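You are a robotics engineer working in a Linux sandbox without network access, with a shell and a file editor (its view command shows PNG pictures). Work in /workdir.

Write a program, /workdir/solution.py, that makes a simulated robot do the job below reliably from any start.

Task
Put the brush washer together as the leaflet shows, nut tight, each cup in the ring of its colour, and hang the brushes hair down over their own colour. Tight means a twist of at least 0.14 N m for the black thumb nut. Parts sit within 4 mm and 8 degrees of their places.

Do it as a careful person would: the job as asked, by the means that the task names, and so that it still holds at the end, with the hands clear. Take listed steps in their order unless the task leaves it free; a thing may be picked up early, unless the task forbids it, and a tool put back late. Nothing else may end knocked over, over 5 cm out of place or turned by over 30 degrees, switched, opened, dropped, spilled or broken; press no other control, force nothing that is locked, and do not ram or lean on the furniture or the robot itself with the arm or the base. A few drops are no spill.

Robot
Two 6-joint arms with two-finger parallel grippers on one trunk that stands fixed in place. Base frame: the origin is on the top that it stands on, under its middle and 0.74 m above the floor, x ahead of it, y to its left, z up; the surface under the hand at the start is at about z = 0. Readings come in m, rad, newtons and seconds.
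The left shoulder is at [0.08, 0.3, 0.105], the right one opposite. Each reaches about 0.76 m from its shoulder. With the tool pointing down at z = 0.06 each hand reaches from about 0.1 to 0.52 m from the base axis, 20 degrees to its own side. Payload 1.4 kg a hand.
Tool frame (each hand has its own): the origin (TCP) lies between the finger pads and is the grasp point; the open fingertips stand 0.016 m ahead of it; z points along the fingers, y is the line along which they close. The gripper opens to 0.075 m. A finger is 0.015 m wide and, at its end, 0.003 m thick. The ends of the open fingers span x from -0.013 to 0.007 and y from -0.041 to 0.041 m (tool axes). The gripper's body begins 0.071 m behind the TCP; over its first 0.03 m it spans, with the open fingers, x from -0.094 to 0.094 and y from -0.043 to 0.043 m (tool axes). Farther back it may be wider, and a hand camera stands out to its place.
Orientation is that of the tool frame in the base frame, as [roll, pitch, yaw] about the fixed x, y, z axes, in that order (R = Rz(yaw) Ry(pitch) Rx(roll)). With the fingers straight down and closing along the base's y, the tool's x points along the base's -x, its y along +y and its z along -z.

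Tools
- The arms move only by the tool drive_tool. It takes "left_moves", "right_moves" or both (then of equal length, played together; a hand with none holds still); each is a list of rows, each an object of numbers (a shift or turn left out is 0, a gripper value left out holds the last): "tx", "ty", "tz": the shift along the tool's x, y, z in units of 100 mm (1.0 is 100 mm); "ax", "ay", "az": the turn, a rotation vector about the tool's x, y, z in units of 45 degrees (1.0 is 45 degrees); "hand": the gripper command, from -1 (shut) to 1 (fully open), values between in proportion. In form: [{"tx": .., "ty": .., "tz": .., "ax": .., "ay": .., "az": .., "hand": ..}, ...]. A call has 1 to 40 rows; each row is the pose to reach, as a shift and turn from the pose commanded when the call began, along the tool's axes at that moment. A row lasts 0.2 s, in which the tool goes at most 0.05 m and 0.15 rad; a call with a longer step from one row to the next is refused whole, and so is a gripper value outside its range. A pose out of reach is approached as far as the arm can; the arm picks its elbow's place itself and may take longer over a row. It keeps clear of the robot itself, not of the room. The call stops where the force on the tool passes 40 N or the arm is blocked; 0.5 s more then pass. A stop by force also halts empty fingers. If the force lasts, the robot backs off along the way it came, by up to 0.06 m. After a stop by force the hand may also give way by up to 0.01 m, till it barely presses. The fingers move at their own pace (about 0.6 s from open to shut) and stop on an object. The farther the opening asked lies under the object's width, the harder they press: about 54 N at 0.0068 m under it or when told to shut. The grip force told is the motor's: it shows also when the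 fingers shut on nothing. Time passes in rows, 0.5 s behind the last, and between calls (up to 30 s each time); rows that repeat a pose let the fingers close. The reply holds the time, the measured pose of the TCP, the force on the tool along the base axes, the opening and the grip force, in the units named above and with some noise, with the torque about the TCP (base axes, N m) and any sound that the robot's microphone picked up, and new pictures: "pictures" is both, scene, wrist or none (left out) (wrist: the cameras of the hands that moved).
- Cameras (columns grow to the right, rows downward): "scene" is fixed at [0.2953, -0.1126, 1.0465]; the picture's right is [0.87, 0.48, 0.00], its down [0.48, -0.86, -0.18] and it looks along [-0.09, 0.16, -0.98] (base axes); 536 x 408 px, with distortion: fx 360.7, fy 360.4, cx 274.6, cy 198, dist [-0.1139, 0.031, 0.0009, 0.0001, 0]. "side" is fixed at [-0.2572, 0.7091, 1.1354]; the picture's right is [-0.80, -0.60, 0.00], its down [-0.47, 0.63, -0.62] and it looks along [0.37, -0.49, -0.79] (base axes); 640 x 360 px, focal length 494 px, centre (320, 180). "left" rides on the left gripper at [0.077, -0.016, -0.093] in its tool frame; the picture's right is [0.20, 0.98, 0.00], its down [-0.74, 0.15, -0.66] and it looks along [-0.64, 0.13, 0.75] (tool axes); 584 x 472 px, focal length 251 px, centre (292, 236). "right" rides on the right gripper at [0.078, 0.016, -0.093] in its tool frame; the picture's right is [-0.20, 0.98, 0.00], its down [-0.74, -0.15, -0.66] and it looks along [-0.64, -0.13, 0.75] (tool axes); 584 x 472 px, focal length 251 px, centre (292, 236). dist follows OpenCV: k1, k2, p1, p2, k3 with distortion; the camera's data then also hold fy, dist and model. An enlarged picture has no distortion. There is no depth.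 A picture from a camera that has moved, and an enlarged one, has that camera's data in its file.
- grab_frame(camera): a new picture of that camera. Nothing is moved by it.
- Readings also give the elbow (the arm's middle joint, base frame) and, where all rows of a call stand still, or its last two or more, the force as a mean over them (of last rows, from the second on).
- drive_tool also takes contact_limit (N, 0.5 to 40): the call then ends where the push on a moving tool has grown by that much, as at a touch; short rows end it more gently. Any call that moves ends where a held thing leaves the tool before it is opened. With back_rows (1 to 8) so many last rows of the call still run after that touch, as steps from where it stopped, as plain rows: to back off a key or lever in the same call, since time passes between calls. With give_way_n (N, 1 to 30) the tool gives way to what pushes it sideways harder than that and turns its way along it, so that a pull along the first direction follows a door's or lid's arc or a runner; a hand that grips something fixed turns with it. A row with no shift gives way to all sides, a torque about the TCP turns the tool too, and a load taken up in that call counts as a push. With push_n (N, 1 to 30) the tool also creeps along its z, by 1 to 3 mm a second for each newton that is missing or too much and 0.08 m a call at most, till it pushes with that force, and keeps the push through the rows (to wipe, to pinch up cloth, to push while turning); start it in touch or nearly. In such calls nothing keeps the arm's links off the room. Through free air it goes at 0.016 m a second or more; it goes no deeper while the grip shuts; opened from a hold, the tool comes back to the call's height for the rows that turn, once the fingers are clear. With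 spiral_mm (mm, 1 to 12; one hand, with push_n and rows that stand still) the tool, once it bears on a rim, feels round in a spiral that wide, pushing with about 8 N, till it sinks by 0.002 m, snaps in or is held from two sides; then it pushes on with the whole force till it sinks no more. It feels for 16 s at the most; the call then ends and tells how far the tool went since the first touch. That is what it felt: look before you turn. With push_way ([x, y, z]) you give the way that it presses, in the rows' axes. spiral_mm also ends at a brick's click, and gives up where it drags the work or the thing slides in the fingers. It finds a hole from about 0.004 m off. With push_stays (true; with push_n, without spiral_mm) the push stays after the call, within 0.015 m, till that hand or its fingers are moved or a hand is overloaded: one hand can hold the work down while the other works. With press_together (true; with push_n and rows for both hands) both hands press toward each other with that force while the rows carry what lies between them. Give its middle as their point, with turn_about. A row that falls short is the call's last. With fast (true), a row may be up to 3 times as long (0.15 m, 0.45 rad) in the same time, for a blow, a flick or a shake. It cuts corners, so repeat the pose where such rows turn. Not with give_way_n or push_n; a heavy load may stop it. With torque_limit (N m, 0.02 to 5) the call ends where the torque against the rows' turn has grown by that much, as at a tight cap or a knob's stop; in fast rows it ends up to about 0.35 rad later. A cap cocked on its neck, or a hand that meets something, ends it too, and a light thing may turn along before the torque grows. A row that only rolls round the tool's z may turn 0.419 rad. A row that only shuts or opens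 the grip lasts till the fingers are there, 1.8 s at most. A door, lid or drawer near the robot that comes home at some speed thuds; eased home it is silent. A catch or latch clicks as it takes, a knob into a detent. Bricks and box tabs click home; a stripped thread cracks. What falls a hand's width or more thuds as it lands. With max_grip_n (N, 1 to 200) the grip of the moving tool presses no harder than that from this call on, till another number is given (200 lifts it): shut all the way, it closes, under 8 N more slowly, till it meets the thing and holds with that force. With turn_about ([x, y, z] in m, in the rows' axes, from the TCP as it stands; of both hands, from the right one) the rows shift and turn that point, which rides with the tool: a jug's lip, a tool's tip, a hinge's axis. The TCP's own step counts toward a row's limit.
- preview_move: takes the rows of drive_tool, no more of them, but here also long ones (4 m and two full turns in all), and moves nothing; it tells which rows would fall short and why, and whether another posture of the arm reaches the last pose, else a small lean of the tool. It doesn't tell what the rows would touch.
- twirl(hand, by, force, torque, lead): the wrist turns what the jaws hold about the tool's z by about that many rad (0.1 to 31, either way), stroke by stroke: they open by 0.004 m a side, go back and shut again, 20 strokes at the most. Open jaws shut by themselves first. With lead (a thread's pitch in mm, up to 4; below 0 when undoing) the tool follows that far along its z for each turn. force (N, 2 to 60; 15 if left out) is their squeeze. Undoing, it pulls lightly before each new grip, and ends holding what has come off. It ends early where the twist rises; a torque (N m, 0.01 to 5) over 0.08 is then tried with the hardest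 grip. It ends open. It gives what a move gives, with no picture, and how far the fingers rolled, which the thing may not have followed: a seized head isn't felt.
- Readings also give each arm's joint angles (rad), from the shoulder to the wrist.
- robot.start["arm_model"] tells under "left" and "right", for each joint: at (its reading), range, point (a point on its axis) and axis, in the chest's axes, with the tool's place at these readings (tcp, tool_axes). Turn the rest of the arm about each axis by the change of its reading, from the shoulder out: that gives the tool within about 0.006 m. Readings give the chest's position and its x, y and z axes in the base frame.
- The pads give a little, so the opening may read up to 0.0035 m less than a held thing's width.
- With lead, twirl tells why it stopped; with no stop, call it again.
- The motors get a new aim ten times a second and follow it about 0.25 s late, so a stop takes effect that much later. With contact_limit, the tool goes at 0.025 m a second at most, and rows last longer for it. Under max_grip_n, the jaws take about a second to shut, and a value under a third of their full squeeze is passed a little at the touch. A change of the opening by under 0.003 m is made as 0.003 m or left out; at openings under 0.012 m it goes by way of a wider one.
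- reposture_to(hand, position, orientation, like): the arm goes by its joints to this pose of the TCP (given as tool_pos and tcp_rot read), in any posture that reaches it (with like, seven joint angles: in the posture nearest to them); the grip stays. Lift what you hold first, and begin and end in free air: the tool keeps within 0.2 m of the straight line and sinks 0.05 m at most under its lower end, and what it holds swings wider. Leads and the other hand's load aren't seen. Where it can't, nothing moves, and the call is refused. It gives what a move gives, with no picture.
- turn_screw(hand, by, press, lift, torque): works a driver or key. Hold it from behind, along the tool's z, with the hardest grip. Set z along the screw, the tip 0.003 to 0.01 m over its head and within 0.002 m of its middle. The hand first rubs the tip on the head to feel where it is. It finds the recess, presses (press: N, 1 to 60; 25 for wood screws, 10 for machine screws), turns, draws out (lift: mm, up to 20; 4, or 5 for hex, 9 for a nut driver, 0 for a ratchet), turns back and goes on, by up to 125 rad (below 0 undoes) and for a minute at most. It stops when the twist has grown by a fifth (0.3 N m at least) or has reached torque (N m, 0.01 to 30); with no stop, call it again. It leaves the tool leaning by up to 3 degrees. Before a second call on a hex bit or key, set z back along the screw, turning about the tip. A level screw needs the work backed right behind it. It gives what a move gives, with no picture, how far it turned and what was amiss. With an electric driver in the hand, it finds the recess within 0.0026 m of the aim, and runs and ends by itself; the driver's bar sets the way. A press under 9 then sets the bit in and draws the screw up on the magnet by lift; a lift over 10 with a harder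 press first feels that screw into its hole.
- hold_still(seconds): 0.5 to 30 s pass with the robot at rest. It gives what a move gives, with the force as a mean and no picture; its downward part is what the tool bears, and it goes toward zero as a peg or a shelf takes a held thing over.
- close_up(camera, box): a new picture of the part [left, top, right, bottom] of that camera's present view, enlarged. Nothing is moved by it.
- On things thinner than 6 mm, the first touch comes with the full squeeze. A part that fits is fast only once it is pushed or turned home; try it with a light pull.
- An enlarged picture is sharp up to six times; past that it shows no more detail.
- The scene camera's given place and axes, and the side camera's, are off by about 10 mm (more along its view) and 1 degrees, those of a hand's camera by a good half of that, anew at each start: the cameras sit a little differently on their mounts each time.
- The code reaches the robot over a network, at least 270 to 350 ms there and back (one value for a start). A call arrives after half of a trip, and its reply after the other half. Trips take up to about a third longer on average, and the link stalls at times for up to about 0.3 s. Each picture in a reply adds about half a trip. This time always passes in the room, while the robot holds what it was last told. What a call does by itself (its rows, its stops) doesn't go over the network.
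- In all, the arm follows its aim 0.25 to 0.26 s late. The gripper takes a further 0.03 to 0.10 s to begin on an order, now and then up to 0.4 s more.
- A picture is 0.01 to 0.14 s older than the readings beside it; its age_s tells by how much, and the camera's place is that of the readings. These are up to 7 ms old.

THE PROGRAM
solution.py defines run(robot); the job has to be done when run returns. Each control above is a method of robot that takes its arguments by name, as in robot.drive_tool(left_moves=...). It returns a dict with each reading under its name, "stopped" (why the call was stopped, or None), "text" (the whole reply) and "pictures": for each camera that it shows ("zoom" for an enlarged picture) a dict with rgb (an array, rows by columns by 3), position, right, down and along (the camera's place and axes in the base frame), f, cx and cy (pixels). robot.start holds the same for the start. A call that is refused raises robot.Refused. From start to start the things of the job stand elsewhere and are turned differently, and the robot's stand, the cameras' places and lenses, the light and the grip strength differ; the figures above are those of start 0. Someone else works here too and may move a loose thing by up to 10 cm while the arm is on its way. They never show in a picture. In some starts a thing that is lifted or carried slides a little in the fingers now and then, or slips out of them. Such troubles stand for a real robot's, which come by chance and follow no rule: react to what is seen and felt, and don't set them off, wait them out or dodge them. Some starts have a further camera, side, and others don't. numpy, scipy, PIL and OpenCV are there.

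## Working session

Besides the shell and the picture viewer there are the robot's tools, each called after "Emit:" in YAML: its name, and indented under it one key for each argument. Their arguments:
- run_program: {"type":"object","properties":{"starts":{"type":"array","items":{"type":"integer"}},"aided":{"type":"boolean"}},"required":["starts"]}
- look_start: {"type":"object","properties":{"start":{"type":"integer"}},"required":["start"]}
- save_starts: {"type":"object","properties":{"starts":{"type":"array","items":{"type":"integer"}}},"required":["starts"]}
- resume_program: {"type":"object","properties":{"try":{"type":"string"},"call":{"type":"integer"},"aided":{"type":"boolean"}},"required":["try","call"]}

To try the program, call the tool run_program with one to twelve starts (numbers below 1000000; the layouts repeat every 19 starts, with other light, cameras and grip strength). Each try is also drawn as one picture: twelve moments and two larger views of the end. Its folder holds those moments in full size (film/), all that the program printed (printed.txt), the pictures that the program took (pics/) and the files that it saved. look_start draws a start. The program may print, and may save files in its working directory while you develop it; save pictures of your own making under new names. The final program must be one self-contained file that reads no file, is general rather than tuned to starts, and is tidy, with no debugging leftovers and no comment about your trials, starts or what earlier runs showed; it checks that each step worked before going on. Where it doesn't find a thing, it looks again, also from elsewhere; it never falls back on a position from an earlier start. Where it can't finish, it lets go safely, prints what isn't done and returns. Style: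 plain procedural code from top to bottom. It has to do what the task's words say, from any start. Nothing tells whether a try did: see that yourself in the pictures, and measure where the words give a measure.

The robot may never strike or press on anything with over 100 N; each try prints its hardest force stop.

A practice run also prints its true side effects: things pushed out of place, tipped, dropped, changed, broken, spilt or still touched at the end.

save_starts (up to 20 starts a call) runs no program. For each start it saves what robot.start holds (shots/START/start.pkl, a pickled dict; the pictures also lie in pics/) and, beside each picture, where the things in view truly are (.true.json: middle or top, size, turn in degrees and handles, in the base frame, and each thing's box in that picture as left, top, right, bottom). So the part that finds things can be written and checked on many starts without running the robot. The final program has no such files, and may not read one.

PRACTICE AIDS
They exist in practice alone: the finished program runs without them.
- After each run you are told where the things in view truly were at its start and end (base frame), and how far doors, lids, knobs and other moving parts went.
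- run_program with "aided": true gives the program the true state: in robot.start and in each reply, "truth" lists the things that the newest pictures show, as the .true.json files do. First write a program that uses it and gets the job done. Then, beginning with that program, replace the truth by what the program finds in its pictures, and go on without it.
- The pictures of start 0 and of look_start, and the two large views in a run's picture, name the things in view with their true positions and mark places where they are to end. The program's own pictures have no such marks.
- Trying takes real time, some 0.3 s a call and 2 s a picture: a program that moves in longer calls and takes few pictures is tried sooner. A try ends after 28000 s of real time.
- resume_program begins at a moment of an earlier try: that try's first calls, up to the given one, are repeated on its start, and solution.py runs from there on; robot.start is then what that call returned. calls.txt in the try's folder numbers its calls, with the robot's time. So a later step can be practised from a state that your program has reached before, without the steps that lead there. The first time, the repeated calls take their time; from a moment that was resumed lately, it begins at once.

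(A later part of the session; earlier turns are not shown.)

Emit:
run_program:
  starts: [124,125,126,127,128,129,130,132]
  aided: true

```text
start 124: the program ran to its end; ended at 949 s after 391 calls; force stops 0; side effects: none; picture: runs/033_start124/film.png
truly, at the start (base frame, m): brush washer base middle [0.329, 0.106, 0.018], turned -88.0 degrees; blue rinsing cup middle [0.18, 0.036, 0.023], turned 179.0 degrees; rinsing grid middle [0.256, -0.047, 0.027], turned 156.0 degrees; blue ringed brush middle [0.283, 0.303, 0.022], turned -87.0 degrees; blue ringed brush middle [0.278, 0.396, 0.022], turned -87.0 degrees; red rinsing cup middle [0.434, -0.04, 0.023], turned 101.0 degrees; rinsing grid middle [0.137, -0.232, 0.027], turned -23.0 degrees; red ringed brush middle [0.287, 0.241, 0.022], turned -87.0 degrees; red ringed brush middle [0.28, 0.365, 0.022], turned -87.0 degrees; yellow rinsing cup middle [0.071, 0.084, 0.023], turned 63.0 degrees; rinsing grid middle [0.341, -0.088, 0.027], turned 53.0 degrees; yellow ringed brush middle [0.285, 0.272, 0.022], turned -87.0 degrees; yellow ringed brush middle [0.281, 0.334, 0.022], turned -87.0 degrees; hexagonal post middle [0.495, 0.159, 0.008], turned 88.0 degrees; three-armed hanger middle [0.51, 0.356, 0.01], turned -163.0 degrees; black thumb nut middle [0.161, 0.182, 0.008], turned 94.0 degrees
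truly, at the end (base frame, m): brush washer base middle [0.329, 0.106, 0.018], turned -88.0 degrees; blue rinsing cup middle [0.38, 0.108, 0.035], turned 104.0 degrees; rinsing grid middle [0.3, 0.151, 0.043], turned 114.0 degrees; blue ringed brush middle [0.283, 0.303, 0.022], turned -87.0 degrees; blue ringed brush middle [0.278, 0.396, 0.022], turned -87.0 degrees; red rinsing cup middle [0.301, 0.15, 0.035], turned 104.0 degrees; rinsing grid middle [0.305, 0.061, 0.043], turned 160.0 degrees; red ringed brush middle [0.287, 0.241, 0.022], turned -87.0 degrees; red ringed brush middle [0.28, 0.365, 0.022], turned -87.0 degrees; yellow rinsing cup middle [0.304, 0.061, 0.035], turned -104.0 degrees; rinsing grid middle [0.37, 0.069, 0.026], turned 98.0 degrees; yellow ringed brush middle [0.285, 0.272, 0.022], turned -87.0 degrees; yellow ringed brush middle [0.281, 0.334, 0.022], turned -87.0 degrees; hexagonal post middle [0.329, 0.106, 0.075], turned 152.0 degrees; three-armed hanger middle [0.327, 0.103, 0.116], turned 152.0 degrees; black thumb nut middle [0.094, 0.206, 0.008], turned 15.0 degrees
Trying to fit in the yellow cup: the yellow cup has slipped out of the fingers.
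Trying to fit in the grid for the blue cup: the grid for the blue cup has slipped out of the fingers.
Trying to fit in the grid for the blue cup: no hand can take the grid for the blue cup.
Trying to fit in the grid for the blue cup: no hand can take the grid for the blue cup.
Trying to fit in the grid for the blue cup: the grid for the blue cup is not in its seat.
Trying to fit in the grid for the blue cup: no hand can take the grid for the blue cup.
Trying to fit in the grid for the blue cup: no hand can take the grid for the blue cup.
Trying to fit in the post: the post has slipped out of the fingers.
Trying to fit in the hanger: the hanger has slipped out of the fingers.
Trying to fit in the nut: the nut has slipped out of the fingers.
Trying to fit in the nut: the fingers met something on their way down to the nut.
Trying to fit in the nut: the fingers met something on their way down to the nut.
Trying to fit in the nut: the fingers met something on their way down to the nut.
Trying to fit in the nut: the fingers met something on their way down to the nut.
Trying to fit in the nut: the fingers met something on their way down to the nut.
END gave up nut

start 125: the program ran to its end; ended at 2074 s after 775 calls; force stops 0; side effects: none; picture: runs/033_start125/film.png
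truly, at the start (base frame, m): brush washer base middle [0.253, 0.104, 0.018], turned -88.0 degrees; blue rinsing cup middle [0.307, -0.053, 0.023], turned 82.0 degrees; rinsing grid middle [0.387, -0.095, 0.027], turned 109.0 degrees; blue ringed brush middle [0.267, 0.304, 0.022], turned -77.0 degrees; blue ringed brush middle [0.245, 0.395, 0.022], turned -77.0 degrees; red rinsing cup middle [0.343, -0.183, 0.023], turned 81.0 degrees; rinsing grid middle [0.416, -0.003, 0.027], turned 13.0 degrees; red ringed brush middle [0.281, 0.244, 0.022], turned -77.0 degrees; red ringed brush middle [0.252, 0.365, 0.022], turned -77.0 degrees; yellow rinsing cup middle [0.124, -0.1, 0.023], turned -177.0 degrees; rinsing grid middle [0.472, -0.195, 0.027], turned -150.0 degrees; yellow ringed brush middle [0.274, 0.274, 0.022], turned -77.0 degrees; yellow ringed brush middle [0.259, 0.334, 0.022], turned -77.0 degrees; hexagonal post middle [0.467, 0.139, 0.008], turned 115.0 degrees; three-armed hanger middle [0.559, 0.394, 0.01], turned -119.0 degrees; black thumb nut middle [0.461, -0.084, 0.008], turned -4.0 degrees
truly, at the end (base frame, m): brush washer base middle [0.253, 0.104, 0.018], turned -88.0 degrees; blue rinsing cup middle [0.304, 0.106, 0.035], turned 100.0 degrees; rinsing grid middle [0.228, 0.059, 0.043], turned 95.0 degrees; blue ringed brush middle [0.305, 0.089, 0.129], turned 0.0 degrees; blue ringed brush middle [0.306, 0.119, 0.129], turned 62.0 degrees; red rinsing cup middle [0.225, 0.148, 0.035], turned 102.0 degrees; rinsing grid middle [0.224, 0.149, 0.043], turned 14.0 degrees; red ringed brush middle [0.239, 0.156, 0.129], turned 53.0 degrees; red ringed brush middle [0.213, 0.141, 0.129], turned 88.0 degrees; yellow rinsing cup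 middle [0.229, 0.059, 0.035], turned -174.0 degrees; rinsing grid middle [0.305, 0.108, 0.043], turned -105.0 degrees; yellow ringed brush middle [0.242, 0.051, 0.129], turned 89.0 degrees; yellow ringed brush middle [0.216, 0.066, 0.129], turned -125.0 degrees; hexagonal post middle [0.253, 0.104, 0.075], turned 33.0 degrees; three-armed hanger middle [0.251, 0.1, 0.116], turned 151.0 degrees; black thumb nut middle [0.253, 0.104, 0.134], turned -82.0 degrees
Trying to fit in the red cup: the red cup has slipped out of the fingers.
Trying to fit in the yellow cup: the yellow cup has slipped out of the fingers.
Trying to fit in the grid for the blue cup: the grid for the blue cup has slipped out of the fingers.
Trying to fit in the post: the post has slipped out of the fingers.
Trying to fit in the hanger: the hanger has slipped out of the fingers.
Trying to fit in the nut: the nut has slipped out of the fingers.
Trying to fit in the nut: the nut has been moved.
Trying to fit in the second blue brush: the second blue brush has slipped out of the fingers.
Trying to fit in the first red brush: the first red brush has slipped out of the fingers.
Trying to fit in the first red brush: the fingers met something on their way down to the first red brush.
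Trying to fit in the first red brush: the washer is not where it was.
Trying to fit in the first red brush: the washer is not where it was.
Trying to fit in the first red brush: the washer is not where it was.
Trying to fit in the second yellow brush: the second yellow brush has slipped out of the fingers.
All done.

start 126: the program ran to its end; ended at 1863 s after 707 calls; force stops 0; side effects: none; picture: runs/033_start126/film.png
truly, at the start (base frame, m): brush washer base middle [0.325, 0.1, 0.018], turned -90.0 degrees; blue rinsing cup middle [0.376, -0.043, 0.023], turned -3.0 degrees; rinsing grid middle [0.289, -0.156, 0.027], turned -90.0 degrees; blue ringed brush middle [0.305, 0.286, 0.022], turned -95.0 degrees; blue ringed brush middle [0.313, 0.378, 0.022], turned -95.0 degrees; red rinsing cup middle [0.398, -0.124, 0.023], turned -163.0 degrees; rinsing grid middle [0.152, 0.055, 0.027], turned 79.0 degrees; red ringed brush middle [0.3, 0.224, 0.022], turned -95.0 degrees; red ringed brush middle [0.311, 0.348, 0.022], turned -95.0 degrees; yellow rinsing cup middle [0.092, -0.1, 0.023], turned -148.0 degrees; rinsing grid middle [0.489, -0.151, 0.027], turned -161.0 degrees; yellow ringed brush middle [0.303, 0.255, 0.022], turned -95.0 degrees; yellow ringed brush middle [0.308, 0.317, 0.022], turned -95.0 degrees; hexagonal post middle [0.489, 0.044, 0.008], turned 80.0 degrees; three-armed hanger middle [0.495, 0.359, 0.01], turned -86.0 degrees; black thumb nut middle [0.163, -0.022, 0.008], turned 125.0 degrees
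truly, at the end (base frame, m): brush washer base middle [0.325, 0.1, 0.018], turned -90.0 degrees; blue rinsing cup middle [0.377, 0.1, 0.035], turned 43.0 degrees; rinsing grid middle [0.378, 0.1, 0.043], turned -140.0 degrees; blue ringed brush middle [0.376, 0.116, 0.129], turned -29.0 degrees; blue ringed brush middle [0.377, 0.085, 0.129], turned 0.0 degrees; red rinsing cup middle [0.3, 0.145, 0.035], turned 167.0 degrees; rinsing grid middle [0.152, 0.055, 0.027], turned 79.0 degrees; red ringed brush middle [0.311, 0.152, 0.129], turned -72.0 degrees; red ringed brush middle [0.285, 0.137, 0.129], turned 97.0 degrees; yellow rinsing cup middle [0.047, -0.057, 0.027], turned -149.0 degrees; rinsing grid middle [0.3, 0.146, 0.043], turned -146.0 degrees; yellow ringed brush middle [0.313, 0.047, 0.129], turned 102.0 degrees; yellow ringed brush middle [0.287, 0.062, 0.129], turned 99.0 degrees; hexagonal post middle [0.325, 0.1, 0.075], turned 31.0 degrees; three-armed hanger middle [0.329, 0.1, 0.116], turned -89.0 degrees; black thumb nut middle [0.325, 0.1, 0.134], turned 145.0 degrees
Trying to fit in the yellow cup: the yellow cup has slipped out of the fingers.
Trying to fit in the yellow cup: the yellow cup is not where it was.
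Trying to fit in the yellow cup: the yellow cup is not where it was.
Trying to fit in the yellow cup: the yellow cup is not in its seat.
Trying to fit in the yellow cup: the fingers have not got the yellow cup.
Trying to fit in the yellow cup: the fingers have not got the yellow cup.
Trying to fit in the grid for the blue cup: the grid for the blue cup has slipped out of the fingers.
Trying to fit in the post: the post has slipped out of the fingers.
Trying to fit in the hanger: the hanger has slipped out of the fingers.
Trying to fit in the nut: the nut has slipped out of the fingers.
Trying to fit in the nut: the nut has been moved.
Trying to fit in the second blue brush: the second blue brush has slipped out of the fingers.
Trying to fit in the first red brush: the first red brush has slipped out of the fingers.
Trying to fit in the first red brush: the fingers met something on their way down to the first red brush.
Trying to fit in the first red brush: the fingers met something on their way down to the first red brush.
Trying to fit in the first red brush: the fingers met something on their way down to the first red brush.
Trying to fit in the second yellow brush: the second yellow brush has slipped out of the fingers.
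All done.

start 127: the program ran to its end; ended at 1913 s after 744 calls; force stops 0; side effects: none; picture: runs/033_start127/film.png
truly, at the start (base frame, m): brush washer base middle [0.283, 0.056, 0.018], turned -86.0 degrees; blue rinsing cup middle [0.099, 0.026, 0.023], turned -92.0 degrees; rinsing grid middle [0.067, -0.106, 0.027], turned -157.0 degrees; blue ringed brush middle [0.229, 0.269, 0.022], turned -79.0 degrees; blue ringed brush middle [0.211, 0.361, 0.022], turned -79.0 degrees; red rinsing cup middle [0.403, -0.107, 0.023], turned 17.0 degrees; rinsing grid middle [0.222, -0.16, 0.027], turned 41.0 degrees; red ringed brush middle [0.241, 0.209, 0.022], turned -79.0 degrees; red ringed brush middle [0.217, 0.33, 0.022], turned -79.0 degrees; yellow rinsing cup middle [0.341, -0.237, 0.023], turned -180.0 degrees; rinsing grid middle [0.403, -0.328, 0.027], turned -102.0 degrees; yellow ringed brush middle [0.235, 0.239, 0.022], turned -79.0 degrees; yellow ringed brush middle [0.223, 0.3, 0.022], turned -79.0 degrees; hexagonal post middle [0.415, 0.023, 0.008], turned 86.0 degrees; three-armed hanger middle [0.44, 0.291, 0.01], turned 172.0 degrees; black thumb nut middle [0.202, -0.074, 0.008], turned 98.0 degrees
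truly, at the end (base frame, m): brush washer base middle [0.283, 0.056, 0.018], turned -86.0 degrees; blue rinsing cup middle [0.335, 0.059, 0.035], turned 61.0 degrees; rinsing grid middle [0.26, 0.01, 0.043], turned -108.0 degrees; blue ringed brush middle [0.333, 0.075, 0.129], turned -86.0 degrees; blue ringed brush middle [0.336, 0.046, 0.129], turned -22.0 degrees; red rinsing cup middle [0.254, 0.099, 0.035], turned -144.0 degrees; rinsing grid middle [0.254, 0.1, 0.043], turned -60.0 degrees; red ringed brush middle [0.265, 0.107, 0.129], turned -3.0 degrees; red ringed brush middle [0.241, 0.089, 0.129], turned 83.0 degrees; yellow rinsing cup middle [0.259, 0.009, 0.035], turned 101.0 degrees; rinsing grid middle [0.334, 0.059, 0.043], turned 33.0 degrees; yellow ringed brush middle [0.276, 0.001, 0.129], turned 96.0 degrees; yellow ringed brush middle [0.249, 0.015, 0.129], turned 15.0 degrees; hexagonal post middle [0.283, 0.056, 0.075], turned 154.0 degrees; three-armed hanger middle [0.281, 0.052, 0.116], turned 155.0 degrees; black thumb nut middle [0.283, 0.056, 0.134], turned 170.0 degrees
Trying to fit in the yellow cup: the yellow cup has slipped out of the fingers.
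Trying to fit in the grid for the blue cup: the grid for the blue cup has slipped out of the fingers.
Trying to fit in the post: the post has slipped out of the fingers.
Trying to fit in the hanger: the hanger has slipped out of the fingers.
Trying to fit in the nut: the nut has slipped out of the fingers.
Trying to fit in the nut: the nut has been moved.
Trying to fit in the second blue brush: the second blue brush has slipped out of the fingers.
Trying to fit in the first red brush: the first red brush has slipped out of the fingers.
Trying to fit in the second yellow brush: the second yellow brush has slipped out of the fingers.
All done.

start 128: the program ran to its end; ended at 2400 s after 875 calls; force stops 0; side effects: none; picture: runs/033_start128/film.png
truly, at the start (base frame, m): brush washer base middle [0.322, 0.105, 0.018], turned -86.0 degrees; blue rinsing cup middle [0.346, -0.076, 0.023], turned 77.0 degrees; rinsing grid middle [0.249, -0.171, 0.027], turned 22.0 degrees; blue ringed brush middle [0.269, 0.31, 0.022], turned -90.0 degrees; blue ringed brush middle [0.27, 0.403, 0.022], turned -90.0 degrees; red rinsing cup middle [0.47, -0.128, 0.023], turned -83.0 degrees; rinsing grid middle [0.458, -0.266, 0.027], turned -91.0 degrees; red ringed brush middle [0.269, 0.248, 0.022], turned -90.0 degrees; red ringed brush middle [0.27, 0.372, 0.022], turned -90.0 degrees; yellow rinsing cup middle [0.138, 0.023, 0.023], turned -124.0 degrees; rinsing grid middle [0.399, -0.155, 0.027], turned 86.0 degrees; yellow ringed brush middle [0.269, 0.279, 0.022], turned -90.0 degrees; yellow ringed brush middle [0.27, 0.341, 0.022], turned -90.0 degrees; hexagonal post middle [0.486, 0.068, 0.008], turned 100.0 degrees; three-armed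 hanger middle [0.527, 0.355, 0.01], turned 130.0 degrees; black thumb nut middle [0.242, -0.08, 0.008], turned 77.0 degrees
truly, at the end (base frame, m): brush washer base middle [0.322, 0.105, 0.018], turned -86.0 degrees; blue rinsing cup middle [0.373, 0.109, 0.035], turned 50.0 degrees; rinsing grid middle [0.373, 0.108, 0.043], turned 93.0 degrees; blue ringed brush middle [0.375, 0.095, 0.129], turned -145.0 degrees; blue ringed brush middle [0.003, -0.052, 0.009], turned -66.0 degrees; red rinsing cup middle [0.293, 0.148, 0.035], turned -49.0 degrees; rinsing grid middle [0.293, 0.149, 0.043], turned -102.0 degrees; red ringed brush middle [0.302, 0.155, 0.129], turned -25.0 degrees; red ringed brush middle [0.278, 0.138, 0.129], turned 107.0 degrees; yellow rinsing cup middle [0.298, 0.058, 0.035], turned 110.0 degrees; rinsing grid middle [0.298, 0.058, 0.043], turned 89.0 degrees; yellow ringed brush middle [0.314, 0.051, 0.129], turned 82.0 degrees; yellow ringed brush middle [0.287, 0.064, 0.129], turned -136.0 degrees; hexagonal post middle [0.322, 0.105, 0.075], turned 95.0 degrees; three-armed hanger middle [0.319, 0.109, 0.116], turned 37.0 degrees; black thumb nut middle [0.322, 0.105, 0.134], turned 35.0 degrees
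Trying to fit in the yellow cup: the yellow cup has slipped out of the fingers.
Trying to fit in the yellow cup: the yellow cup has slipped out of the fingers.
Trying to fit in the yellow cup: the yellow cup has slipped out of the fingers.
Trying to fit in the yellow cup: the yellow cup has slipped out of the fingers.
Trying to fit in the grid for the blue cup: the grid for the blue cup has slipped out of the fingers.
Trying to fit in the post: the post has slipped out of the fingers.
Trying to fit in the hanger: the hanger has slipped out of the fingers.
Trying to fit in the nut: the nut has slipped out of the fingers.
Trying to fit in the first blue brush: the fingers met something on their way down to the first blue brush.
Trying to fit in the second blue brush: the second blue brush has slipped out of the fingers.
Trying to fit in the second blue brush: the second blue brush is not where it was.
Trying to fit in the second blue brush: the second blue brush is not where it was.
Trying to fit in the second blue brush: the second blue brush is not in its seat.
Trying to fit in the second blue brush: the second blue brush is nowhere to be seen.
Trying to fit in the second blue brush: the second blue brush is not where it was.
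Trying to fit in the first red brush: the first red brush has slipped out of the fingers.
Trying to fit in the first red brush: the first red brush has been moved.
Trying to fit in the first red brush: the first red brush has been moved.
Trying to fit in the first red brush: the washer is not where it was.
Trying to fit in the second yellow brush: the second yellow brush has slipped out of the fingers.
All done.

start 129: the program ran to its end; ended at 1786 s after 732 calls; force stops 0; side effects: none; picture: runs/033_start129/film.png
truly, at the start (base frame, m): brush washer base middle [0.32, 0.102, 0.018], turned -90.0 degrees; blue rinsing cup middle [0.472, -0.133, 0.023], turned 0.0 degrees; rinsing grid middle [0.193, -0.166, 0.027], turned 179.0 degrees; blue ringed brush middle [0.384, 0.3, 0.022], turned -96.0 degrees; blue ringed brush middle [0.394, 0.392, 0.022], turned -96.0 degrees; red rinsing cup middle [0.139, 0.105, 0.023], turned 65.0 degrees; rinsing grid middle [0.454, -0.224, 0.027], turned 57.0 degrees; red ringed brush middle [0.378, 0.238, 0.022], turned -96.0 degrees; red ringed brush middle [0.39, 0.361, 0.022], turned -96.0 degrees; yellow rinsing cup middle [0.211, -0.045, 0.023], turned 71.0 degrees; rinsing grid middle [0.341, -0.077, 0.027], turned -171.0 degrees; yellow ringed brush middle [0.381, 0.269, 0.022], turned -96.0 degrees; yellow ringed brush middle [0.387, 0.33, 0.022], turned -96.0 degrees; hexagonal post middle [0.485, 0.051, 0.008], turned 79.0 degrees; three-armed hanger middle [0.577, 0.361, 0.01], turned -78.0 degrees; black thumb nut middle [0.442, -0.062, 0.008], turned 35.0 degrees
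truly, at the end (base frame, m): brush washer base middle [0.32, 0.102, 0.018], turned -90.0 degrees; blue rinsing cup middle [0.372, 0.102, 0.035], turned -31.0 degrees; rinsing grid middle [0.294, 0.058, 0.043], turned -137.0 degrees; blue ringed brush middle [0.372, 0.089, 0.129], turned 123.0 degrees; blue ringed brush middle [0.371, 0.118, 0.129], turned -89.0 degrees; red rinsing cup middle [0.293, 0.147, 0.035], turned 109.0 degrees; rinsing grid middle [0.371, 0.102, 0.043], turned 86.0 degrees; red ringed brush middle [0.305, 0.154, 0.129], turned 151.0 degrees; red ringed brush middle [0.28, 0.139, 0.129], turned 124.0 degrees; yellow rinsing cup middle [0.293, 0.057, 0.035], turned 92.0 degrees; rinsing grid middle [0.293, 0.146, 0.043], turned 173.0 degrees; yellow ringed brush middle [0.308, 0.05, 0.129], turned 90.0 degrees; yellow ringed brush middle [0.282, 0.065, 0.129], turned -170.0 degrees; hexagonal post middle [0.32, 0.102, 0.075], turned 30.0 degrees; three-armed hanger middle [0.324, 0.103, 0.116], turned -89.0 degrees; black thumb nut middle [0.32, 0.102, 0.134], turned 43.0 degrees
Trying to fit in the yellow cup: the yellow cup has slipped out of the fingers.
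Trying to fit in the grid for the blue cup: the grid for the blue cup has slipped out of the fingers.
Trying to fit in the post: the post has slipped out of the fingers.
Trying to fit in the hanger: the hanger has slipped out of the fingers.
Trying to fit in the hanger: the hanger has been moved.
Trying to fit in the nut: the nut has slipped out of the fingers.
Trying to fit in the second blue brush: the second blue brush has slipped out of the fingers.
Trying to fit in the second blue brush: the fingers met something on their way down to the second blue brush.
Trying to fit in the first red brush: the first red brush has slipped out of the fingers.
Trying to fit in the second yellow brush: the second yellow brush has slipped out of the fingers.
All done.

start 130: the program ran to its end; ended at 844 s after 361 calls; force stops 0; side effects: none; picture: runs/033_start130/film.png
truly, at the start (base frame, m): brush washer base middle [0.341, 0.089, 0.018], turned -93.0 degrees; blue rinsing cup middle [0.157, -0.049, 0.023], turned 3.0 degrees; rinsing grid middle [0.264, -0.058, 0.027], turned 61.0 degrees; blue ringed brush middle [0.233, 0.307, 0.022], turned -78.0 degrees; blue ringed brush middle [0.214, 0.398, 0.022], turned -78.0 degrees; red rinsing cup middle [0.376, -0.061, 0.023], turned -162.0 degrees; rinsing grid middle [0.249, -0.166, 0.027], turned 133.0 degrees; red ringed brush middle [0.245, 0.247, 0.022], turned -78.0 degrees; red ringed brush middle [0.22, 0.368, 0.022], turned -78.0 degrees; yellow rinsing cup middle [0.156, 0.068, 0.023], turned 104.0 degrees; rinsing grid middle [0.493, 0.031, 0.027], turned -151.0 degrees; yellow ringed brush middle [0.239, 0.277, 0.022], turned -78.0 degrees; yellow ringed brush middle [0.226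, 0.338, 0.022], turned -78.0 degrees; hexagonal post middle [0.49, 0.142, 0.008], turned 78.0 degrees; three-armed hanger middle [0.458, 0.383, 0.01], turned -16.0 degrees; black thumb nut middle [0.466, -0.068, 0.008], turned 19.0 degrees
truly, at the end (base frame, m): brush washer base middle [0.341, 0.089, 0.018], turned -93.0 degrees; blue rinsing cup middle [0.392, 0.086, 0.035], turned 16.0 degrees; rinsing grid middle [0.316, 0.135, 0.043], turned 28.0 degrees; blue ringed brush middle [0.233, 0.307, 0.022], turned -78.0 degrees; blue ringed brush middle [0.214, 0.398, 0.022], turned -78.0 degrees; red rinsing cup middle [0.317, 0.135, 0.035], turned -180.0 degrees; rinsing grid middle [0.313, 0.046, 0.043], turned 130.0 degrees; red ringed brush middle [0.245, 0.247, 0.022], turned -78.0 degrees; red ringed brush middle [0.22, 0.368, 0.022], turned -78.0 degrees; yellow rinsing cup middle [0.312, 0.045, 0.035], turned -97.0 degrees; rinsing grid middle [0.392, 0.085, 0.043], turned 104.0 degrees; yellow ringed brush middle [0.239, 0.277, 0.022], turned -78.0 degrees; yellow ringed brush middle [0.226, 0.338, 0.022], turned -78.0 degrees; hexagonal post middle [0.341, 0.089, 0.075], turned -153.0 degrees; three-armed hanger middle [0.346, 0.088, 0.116], turned -92.0 degrees; black thumb nut middle [0.354, 0.058, 0.026], turned 119.0 degrees
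Trying to fit in the yellow cup: the yellow cup has slipped out of the fingers.
Trying to fit in the grid for the blue cup: the grid for the blue cup has slipped out of the fingers.
Trying to fit in the post: the post has slipped out of the fingers.
Trying to fit in the post: the post has slipped out of the fingers.
Trying to fit in the hanger: the hanger has slipped out of the fingers.
Trying to fit in the nut: the nut has slipped out of the fingers.
Trying to fit in the nut: no hand can take the nut.
Trying to fit in the nut: no hand can take the nut.
Trying to fit in the nut: the nut is not in its seat.
Trying to fit in the nut: no hand can take the nut.
Trying to fit in the nut: no hand can take the nut.
END gave up nut

start 132: the program ran to its end; ended at 1673 s after 677 calls; force stops 0; side effects: none; picture: runs/033_start132/film.png
truly, at the start (base frame, m): brush washer base middle [0.337, 0.199, 0.018], turned -88.0 degrees; blue rinsing cup middle [0.364, 0.013, 0.023], turned -172.0 degrees; rinsing grid middle [0.128, 0.044, 0.027], turned -117.0 degrees; blue ringed brush middle [0.205, 0.413, 0.022], turned -94.0 degrees; blue ringed brush middle [0.211, 0.505, 0.022], turned -94.0 degrees; red rinsing cup middle [0.485, 0.108, 0.023], turned 153.0 degrees; rinsing grid middle [0.26, -0.073, 0.027], turned -92.0 degrees; red ringed brush middle [0.2, 0.351, 0.022], turned -94.0 degrees; red ringed brush middle [0.209, 0.475, 0.022], turned -94.0 degrees; yellow rinsing cup middle [0.215, 0.042, 0.023], turned 8.0 degrees; rinsing grid middle [0.467, -0.023, 0.027], turned 163.0 degrees; yellow ringed brush middle [0.203, 0.382, 0.022], turned -94.0 degrees; yellow ringed brush middle [0.207, 0.444, 0.022], turned -94.0 degrees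; hexagonal post middle [0.486, 0.23, 0.008], turned 70.0 degrees; three-armed hanger middle [0.446, 0.392, 0.01], turned 76.0 degrees; black thumb nut middle [0.191, 0.216, 0.008], turned 114.0 degrees
truly, at the end (base frame, m): brush washer base middle [0.337, 0.199, 0.018], turned -88.0 degrees; blue rinsing cup middle [0.39, 0.201, 0.035], turned -141.0 degrees; rinsing grid middle [0.31, 0.244, 0.043], turned -116.0 degrees; blue ringed brush middle [0.388, 0.215, 0.129], turned -28.0 degrees; blue ringed brush middle [0.389, 0.186, 0.129], turned 124.0 degrees; red rinsing cup middle [0.31, 0.244, 0.035], turned 79.0 degrees; rinsing grid middle [0.313, 0.154, 0.043], turned 45.0 degrees; red ringed brush middle [0.322, 0.251, 0.129], turned 154.0 degrees; red ringed brush middle [0.297, 0.235, 0.129], turned 119.0 degrees; yellow rinsing cup middle [0.313, 0.154, 0.035], turned -173.0 degrees; rinsing grid middle [0.39, 0.201, 0.043], turned -41.0 degrees; yellow ringed brush middle [0.326, 0.147, 0.129], turned 81.0 degrees; yellow ringed brush middle [0.3, 0.16, 0.129], turned -171.0 degrees; hexagonal post middle [0.337, 0.199, 0.075], turned 32.0 degrees; three-armed hanger middle [0.335, 0.203, 0.116], turned 32.0 degrees; black thumb nut middle [0.337, 0.199, 0.134], turned -14.0 degrees
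Trying to fit in the yellow cup: the yellow cup has slipped out of the fingers.
Trying to fit in the grid for the blue cup: the grid for the blue cup has slipped out of the fingers.
Trying to fit in the grid for the red cup: the grid for the red cup is not where it was.
Trying to fit in the post: the post has slipped out of the fingers.
Trying to fit in the hanger: the hanger has slipped out of the fingers.
Trying to fit in the nut: the nut has slipped out of the fingers.
Trying to fit in the second blue brush: the second blue brush has slipped out of the fingers.
Trying to fit in the first red brush: the first red brush has slipped out of the fingers.
Trying to fit in the first yellow brush: the fingers met something on their way down to the first yellow brush.
Trying to fit in the first yellow brush: the fingers met something on their way down to the first yellow brush.
Trying to fit in the second yellow brush: the second yellow brush has slipped out of the fingers.
All done.
```

```bash
cd /workdir; ls; cat dev/final.sh; wc -l src/*.py; diff -r src /tmp/src_033 && echo same
```

```text
__pycache__
dev
pics
runs
shots
solution.py
src
start0
view
#!/bin/bash
cat /workdir/src/*.py | grep -v '#DEV$' > ${1:-/workdir/solution.py}
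python3 -m py_compile ${1:-/workdir/solution.py} && echo built
   101 src/1_head.py
   168 src/2_arm.py
   293 src/3_room.py
   239 src/4a_outline.py
   195 src/4b_sight.py
   309 src/4c_find.py
   198 src/5_plan.py
    99 src/5b_calib.py
   589 src/6_job.py
    57 src/7_run.py
  2248 total
same
```

```bash
cd /workdir; dev/final.sh; cat src/1_head.py src/2_arm.py
```

```text
built
"""Put the brush washer together and hang the brushes.

Things are found by fitting their outlines to pictures: first with the scene
camera, then from close by with a hand's camera. Each arm is calibrated on its
own fingers and on the washer's base. Lengths are in m and angles in rad,
except in the tables of shapes, which are in mm. Poses are 4 x 4 matrices.
"""
import cv2
import numpy as np
from scipy.optimize import least_squares
from scipy.spatial import ConvexHull
from scipy.spatial.transform import Rotation

MM = 1e-3
DEG = np.pi / 180
UP = np.array([0.0, 0.0, 1.0])
HANDS = ("left", "right")
COLOURS = ("blue", "red", "yellow")

CELL = {}    # the robot, its scene camera and the random numbers of the planner
ARMS = {}    # for each hand: calibration, joint angles, opening and what it holds
THINGS = {}  # for each thing: kind, colour, pose and, once fitted in, its seat on the base


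class Trouble(Exception):
    """A step did not work as planned."""


# ---------------------------------------------------------------- geometry

def frame(R=np.eye(3), p=np.zeros(3)):
    """Pose from a rotation and a position; either may be a stack."""
    R, p = np.asarray(R), np.asarray(p)
    T = np.zeros(np.broadcast_shapes(R.shape[:-2], p.shape[:-1]) + (4, 4))
    T[..., :3, :3], T[..., :3, 3], T[..., 3, 3] = R, p, 1
    return T


def spin(axis, angle):
    """Rotation about the x, y or z axis (0, 1, 2)."""
    i, j = (axis + 1) % 3, (axis + 2) % 3
    R = np.zeros(np.shape(angle) + (3, 3))
    R[..., axis, axis] = 1
    R[..., i, i] = R[..., j, j] = np.cos(angle)
    R[..., j, i], R[..., i, j] = np.sin(angle), -np.sin(angle)
    return R


def nudge(x):
    """Pose from a shift and a rotation vector."""
    x = np.asarray(x, float)
    return frame(Rotation.from_rotvec(x[..., 3:]).as_matrix(), x[..., :3])


def gap(A, B):
    """Shift and rotation vector that lead from pose A to pose B, in A's axes."""
    D = np.linalg.inv(A) @ B
    return np.concatenate([D[..., :3, 3], Rotation.from_matrix(D[..., :3, :3]).as_rotvec()], -1)


def carry(T, points):
    """Points given in the frame T, in the frame that T is given in."""
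    return np.asarray(points) @ T[:3, :3].T + T[:3, 3]


def shifted(T, shift):
    return frame(p=shift) @ T


def raised(tool, height):
    """The tool's pose moved upward, square to the line along which the fingers close."""
    across = tool[..., :3, 1]
    return shifted(tool, height * unit(UP - across * across[..., 2:]))


def pointing_down(yaw, tilt):
    """Tool axes with the fingers down, tilted away from the hand's camera."""
    return spin(2, yaw) @ np.diag([-1.0, 1.0, -1.0]) @ spin(1, -np.asarray(tilt))


def length(v):
    return np.linalg.norm(v, axis=-1)


def heading(v):
    return np.arctan2(v[..., 1], v[..., 0])


def unit(v):
    return v / length(v)[..., None]


def other_hand(hand):
    return HANDS[1 - HANDS.index(hand)]


def grid_of(*axes):
    """All combinations of the given values, one to a row."""
    return np.stack(np.meshgrid(*axes, indexing="ij"), -1).reshape(-1, len(axes))


# ---------------------------------------------------------------- arm

SHOULDERS = {"left": np.array([0.06, 0.3, 0.105]), "right": np.array([0.06, -0.3, 0.105])}
LOWEST = np.array([-2.5, -1.536, 0.035, -1.536, -1.536, -2.059])
HIGHEST = np.array([2.5, 2.059, 2.85, 1.536, 1.536, 2.059])
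FRICTION = np.array([4, 8, 8, 5, 8, 6]) * 1e-3  # how far each joint trails its command
READY = np.array([0, 0.45, 1.3, 1.4, 0, 0])
RESTS = {"left": np.array([1.85, 0.15, 1.45, 1.35, 0, 0]),
         "right": np.array([-0.9, -0.35, 1.75, 1.25, 0, 0])}
WIDEST = 0.075
STRETCHED = 0.4  # elbow angle under which the arm is too straight for fine work


def links(q):
    """Frames of upper arm, forearm, wrist and tool, from the shoulder's axis."""
    swing, shoulder, elbow, pitch, yaw, roll = np.moveaxis(np.asarray(q), -1, 0)
    upper = frame(spin(2, swing)) @ frame(spin(1, shoulder), [0.02, 0, 0])
    fore = upper @ frame(spin(1, elbow - np.pi / 2), [0, 0, 0.264])
    wrist = fore @ frame(spin(1, pitch), [0.245, 0, 0.06])
    hand = wrist @ frame(spin(2, yaw) @ spin(1, np.pi / 2) @ spin(2, roll), [0.074, 0, 0])
    return upper, fore, wrist, hand @ frame(p=[0.044, 0, 0.1663])


def angles(T):
    """Joint angles for a tool pose from the shoulder's axis; NaN out of reach."""
    W = T[..., :3, 3] - 0.1663 * T[..., :3, 2] - 0.044 * T[..., :3, 0]
    swing = heading(W)
    R = spin(2, -swing) @ T[..., :3, :3]
    yaw = np.arcsin(np.clip(R[..., 1, 2], -1, 1))
    slope = (np.arctan2(-R[..., 2, 2], R[..., 0, 2]) + np.pi / 2) % (2 * np.pi) - np.pi / 2
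    rest = spin(1, -np.pi / 2) @ spin(2, -yaw) @ spin(1, -slope) @ R
    out = length(W[..., :2]) - 0.02 - 0.074 * np.cos(slope)
    high = W[..., 2] + 0.074 * np.sin(slope)
    a, b, d = 0.264, np.hypot(0.245, 0.06), np.hypot(out, high)
    with np.errstate(invalid="ignore"):
        shoulder = np.arctan2(out, high) - np.arccos((a * a + d * d - b * b) / (2 * a * d))
    fore = np.arctan2(a * np.cos(shoulder) - high, out - a * np.sin(shoulder)) + np.arctan2(0.06, 0.245)
    return np.stack([swing, shoulder, fore - shoulder + np.pi / 2, slope - fore, yaw,
                     heading(rest[..., :, 0])], -1)


def tool_pose(hand, q=None):
    """Where the tool truly is at these joint readings (the present ones if left out)."""
    arm = ARMS[hand]
    return shifted(links((arm["q"] if q is None else q) + arm["offsets"])[3], arm["origin"])


def joints_for(hand, T):
    """The joint readings at which the tool truly has this pose."""
    return angles(shifted(T, -ARMS[hand]["origin"])) - ARMS[hand]["offsets"]


def joint_room(q):
    """Angle to the nearest joint limit."""
    return np.nan_to_num(np.minimum(q - LOWEST, HIGHEST - q).min(-1), nan=-1)


def take_readings(reply):
    for hand in HANDS:
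        R = Rotation.from_euler("xyz", reply[hand + "_tcp_rot"]).as_matrix()
        ARMS[hand]["q"] = angles(frame(R, reply[hand + "_tool_pos"] - SHOULDERS[hand]))
        ARMS[hand]["width"] = reply[hand + "_width"]
        ARMS[hand]["squeeze"] = reply[hand + "_finger_force"]
        ARMS[hand]["posture"] = list(reply[hand + "_joint angles"])
    return reply


def forget_aim(hand):
    """After a stop the commanded pose lies about where the tool has got to."""
    ARMS[hand].update(aim=ARMS[hand]["q"], way=np.zeros(6), aim_known=False)


def in_short_steps(aims, stride):
    """The rows of joint angles after the first, with more put in where a step is too long for one row."""
    steps = gap(links(aims[:-1])[3], links(aims[1:])[3])
    counts = np.maximum(length(steps[:, :3]) / 0.045, length(steps[:, 3:]) / 0.135) // stride + 1
    return np.vstack([np.linspace(a, b, int(count) + 1)[1:] for a, b, count in zip(aims, aims[1:], counts)])


def drive(hand, aims, opening=None, **limits):
    """Command these joint angles, one set to a row. Returns why it ended early, or None."""
    arm = ARMS[hand]
    aims = in_short_steps(np.vstack([arm["aim"], np.clip(aims, LOWEST, HIGHEST)]), 3 if "fast" in limits else 1)
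    for first in range(0, len(aims), 40):
        part = aims[first:first + 40]
        steps = gap(links(arm["aim"])[3], links(part)[3]) / ([0.1] * 3 + [45 * DEG] * 3)
        rows = [dict(zip(("tx", "ty", "tz", "ax", "ay", "az"), step.tolist())) for step in steps]
        if opening is not None:
            rows = [dict(row, hand=float(2 * opening / WIDEST - 1)) for row in rows]
        try:
            reply = take_readings(CELL["robot"].drive_tool(**{hand + "_moves": rows}, **limits))
        except CELL["robot"].Refused as refusal:
            raise Trouble(f"a move of the {hand} arm was refused: {refusal}")
        arm["aim"] = part[-1]
        dev_reply(hand, reply)  #DEV
        behind = gap(links(arm["q"])[3], links(arm["aim"])[3])
        short = "out of reach" in reply["text"] or length(behind[:3]) > 0.03 or length(behind[3:]) > 0.08
        if reply["stopped"] or short:
            forget_aim(hand)
            return reply["stopped"] or "the arm fell short"
    return None


def follow(hand, path, opening=None, **limits):
    """Move through these joint angles, leading each joint by what its friction holds it back."""
    arm = ARMS[hand]
    if joint_room(np.array(path)).min() < -0.06:
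        raise Trouble("the pose is out of reach")
    aims, last = [], arm["q"]
    for q in path:
        moving = np.abs(q - last) > 0.0015
        arm["way"] = np.where(moving, np.sign(q - last), arm["way"])
        last = np.where(moving, q, last)
        aims.append(q + FRICTION * arm["way"])
    return drive(hand, np.array(aims), opening, **limits)


def joint_line(a, b, pace=1.0):
    """Joint angles from a to b, in steps that fit into one row each."""
    poses = links(np.linspace(a, b, 21))[3]
    steps = gap(poses[:-1], poses[1:])
    count = 20 * max(length(steps[:, :3]).max() / 0.035, length(steps[:, 3:]).max() / 0.105) / pace
    return np.linspace(a, b, int(count) + 2)[1:]


def straight_line(hand, start, goal, step=0.008):
    """Joint angles that take the tool along a straight line."""
    way = gap(start, goal)
    count = int(max(length(way[:3]) / step, length(way[3:]) / 0.06)) + 1
    return joints_for(hand, start @ nudge(np.outer(np.arange(1, count + 1) / count, way)))


def slide(hand, goal, step=0.008, **limits):
    """Move the tool straight to the goal. Returns why it ended early, or None."""
    return follow(hand, straight_line(hand, tool_pose(hand), goal, step), **limits)


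def settle(hand, goal, within, **limits):
    """Slide down to the goal, and come in anew until the readings agree with it."""
    for tries_left in (3, 2, 1, 0):
        stop = slide(hand, goal, 0.006, **limits)
        miss = np.abs(tool_pose(hand)[:3, 3] - goal[:3, 3])
        if stop or not tries_left or (miss < np.multiply(within, MM)).all():
            return stop
        arm = ARMS[hand]
        arm.update(aim=arm["aim"] + 0.4 * (arm["q"] - joints_for(hand, goal)), aim_known=False)
        slide(hand, raised(goal, 0.005), 0.006)


def renew_aim(hand):
    """Command the present pose outright, so that rows count from a known pose again."""
    arm = ARMS[hand]
    q = np.clip(arm["q"], LOWEST + 0.02, HIGHEST - 0.02)
    T = shifted(links(q)[3], SHOULDERS[hand])
    try:
        take_readings(CELL["robot"].reposture_to(
            hand=hand, position=T[:3, 3].tolist(), like=arm["posture"],
            orientation=Rotation.from_matrix(T[:3, :3]).as_euler("xyz").tolist()))
        arm.update(aim=q, aim_known=True)
    except CELL["robot"].Refused:
        forget_aim(hand)


def set_fingers(hand, opening, force=200):
    drive(hand, np.array([ARMS[hand]["aim"]] * 2), opening, max_grip_n=force)
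    return ARMS[hand]["width"]
```

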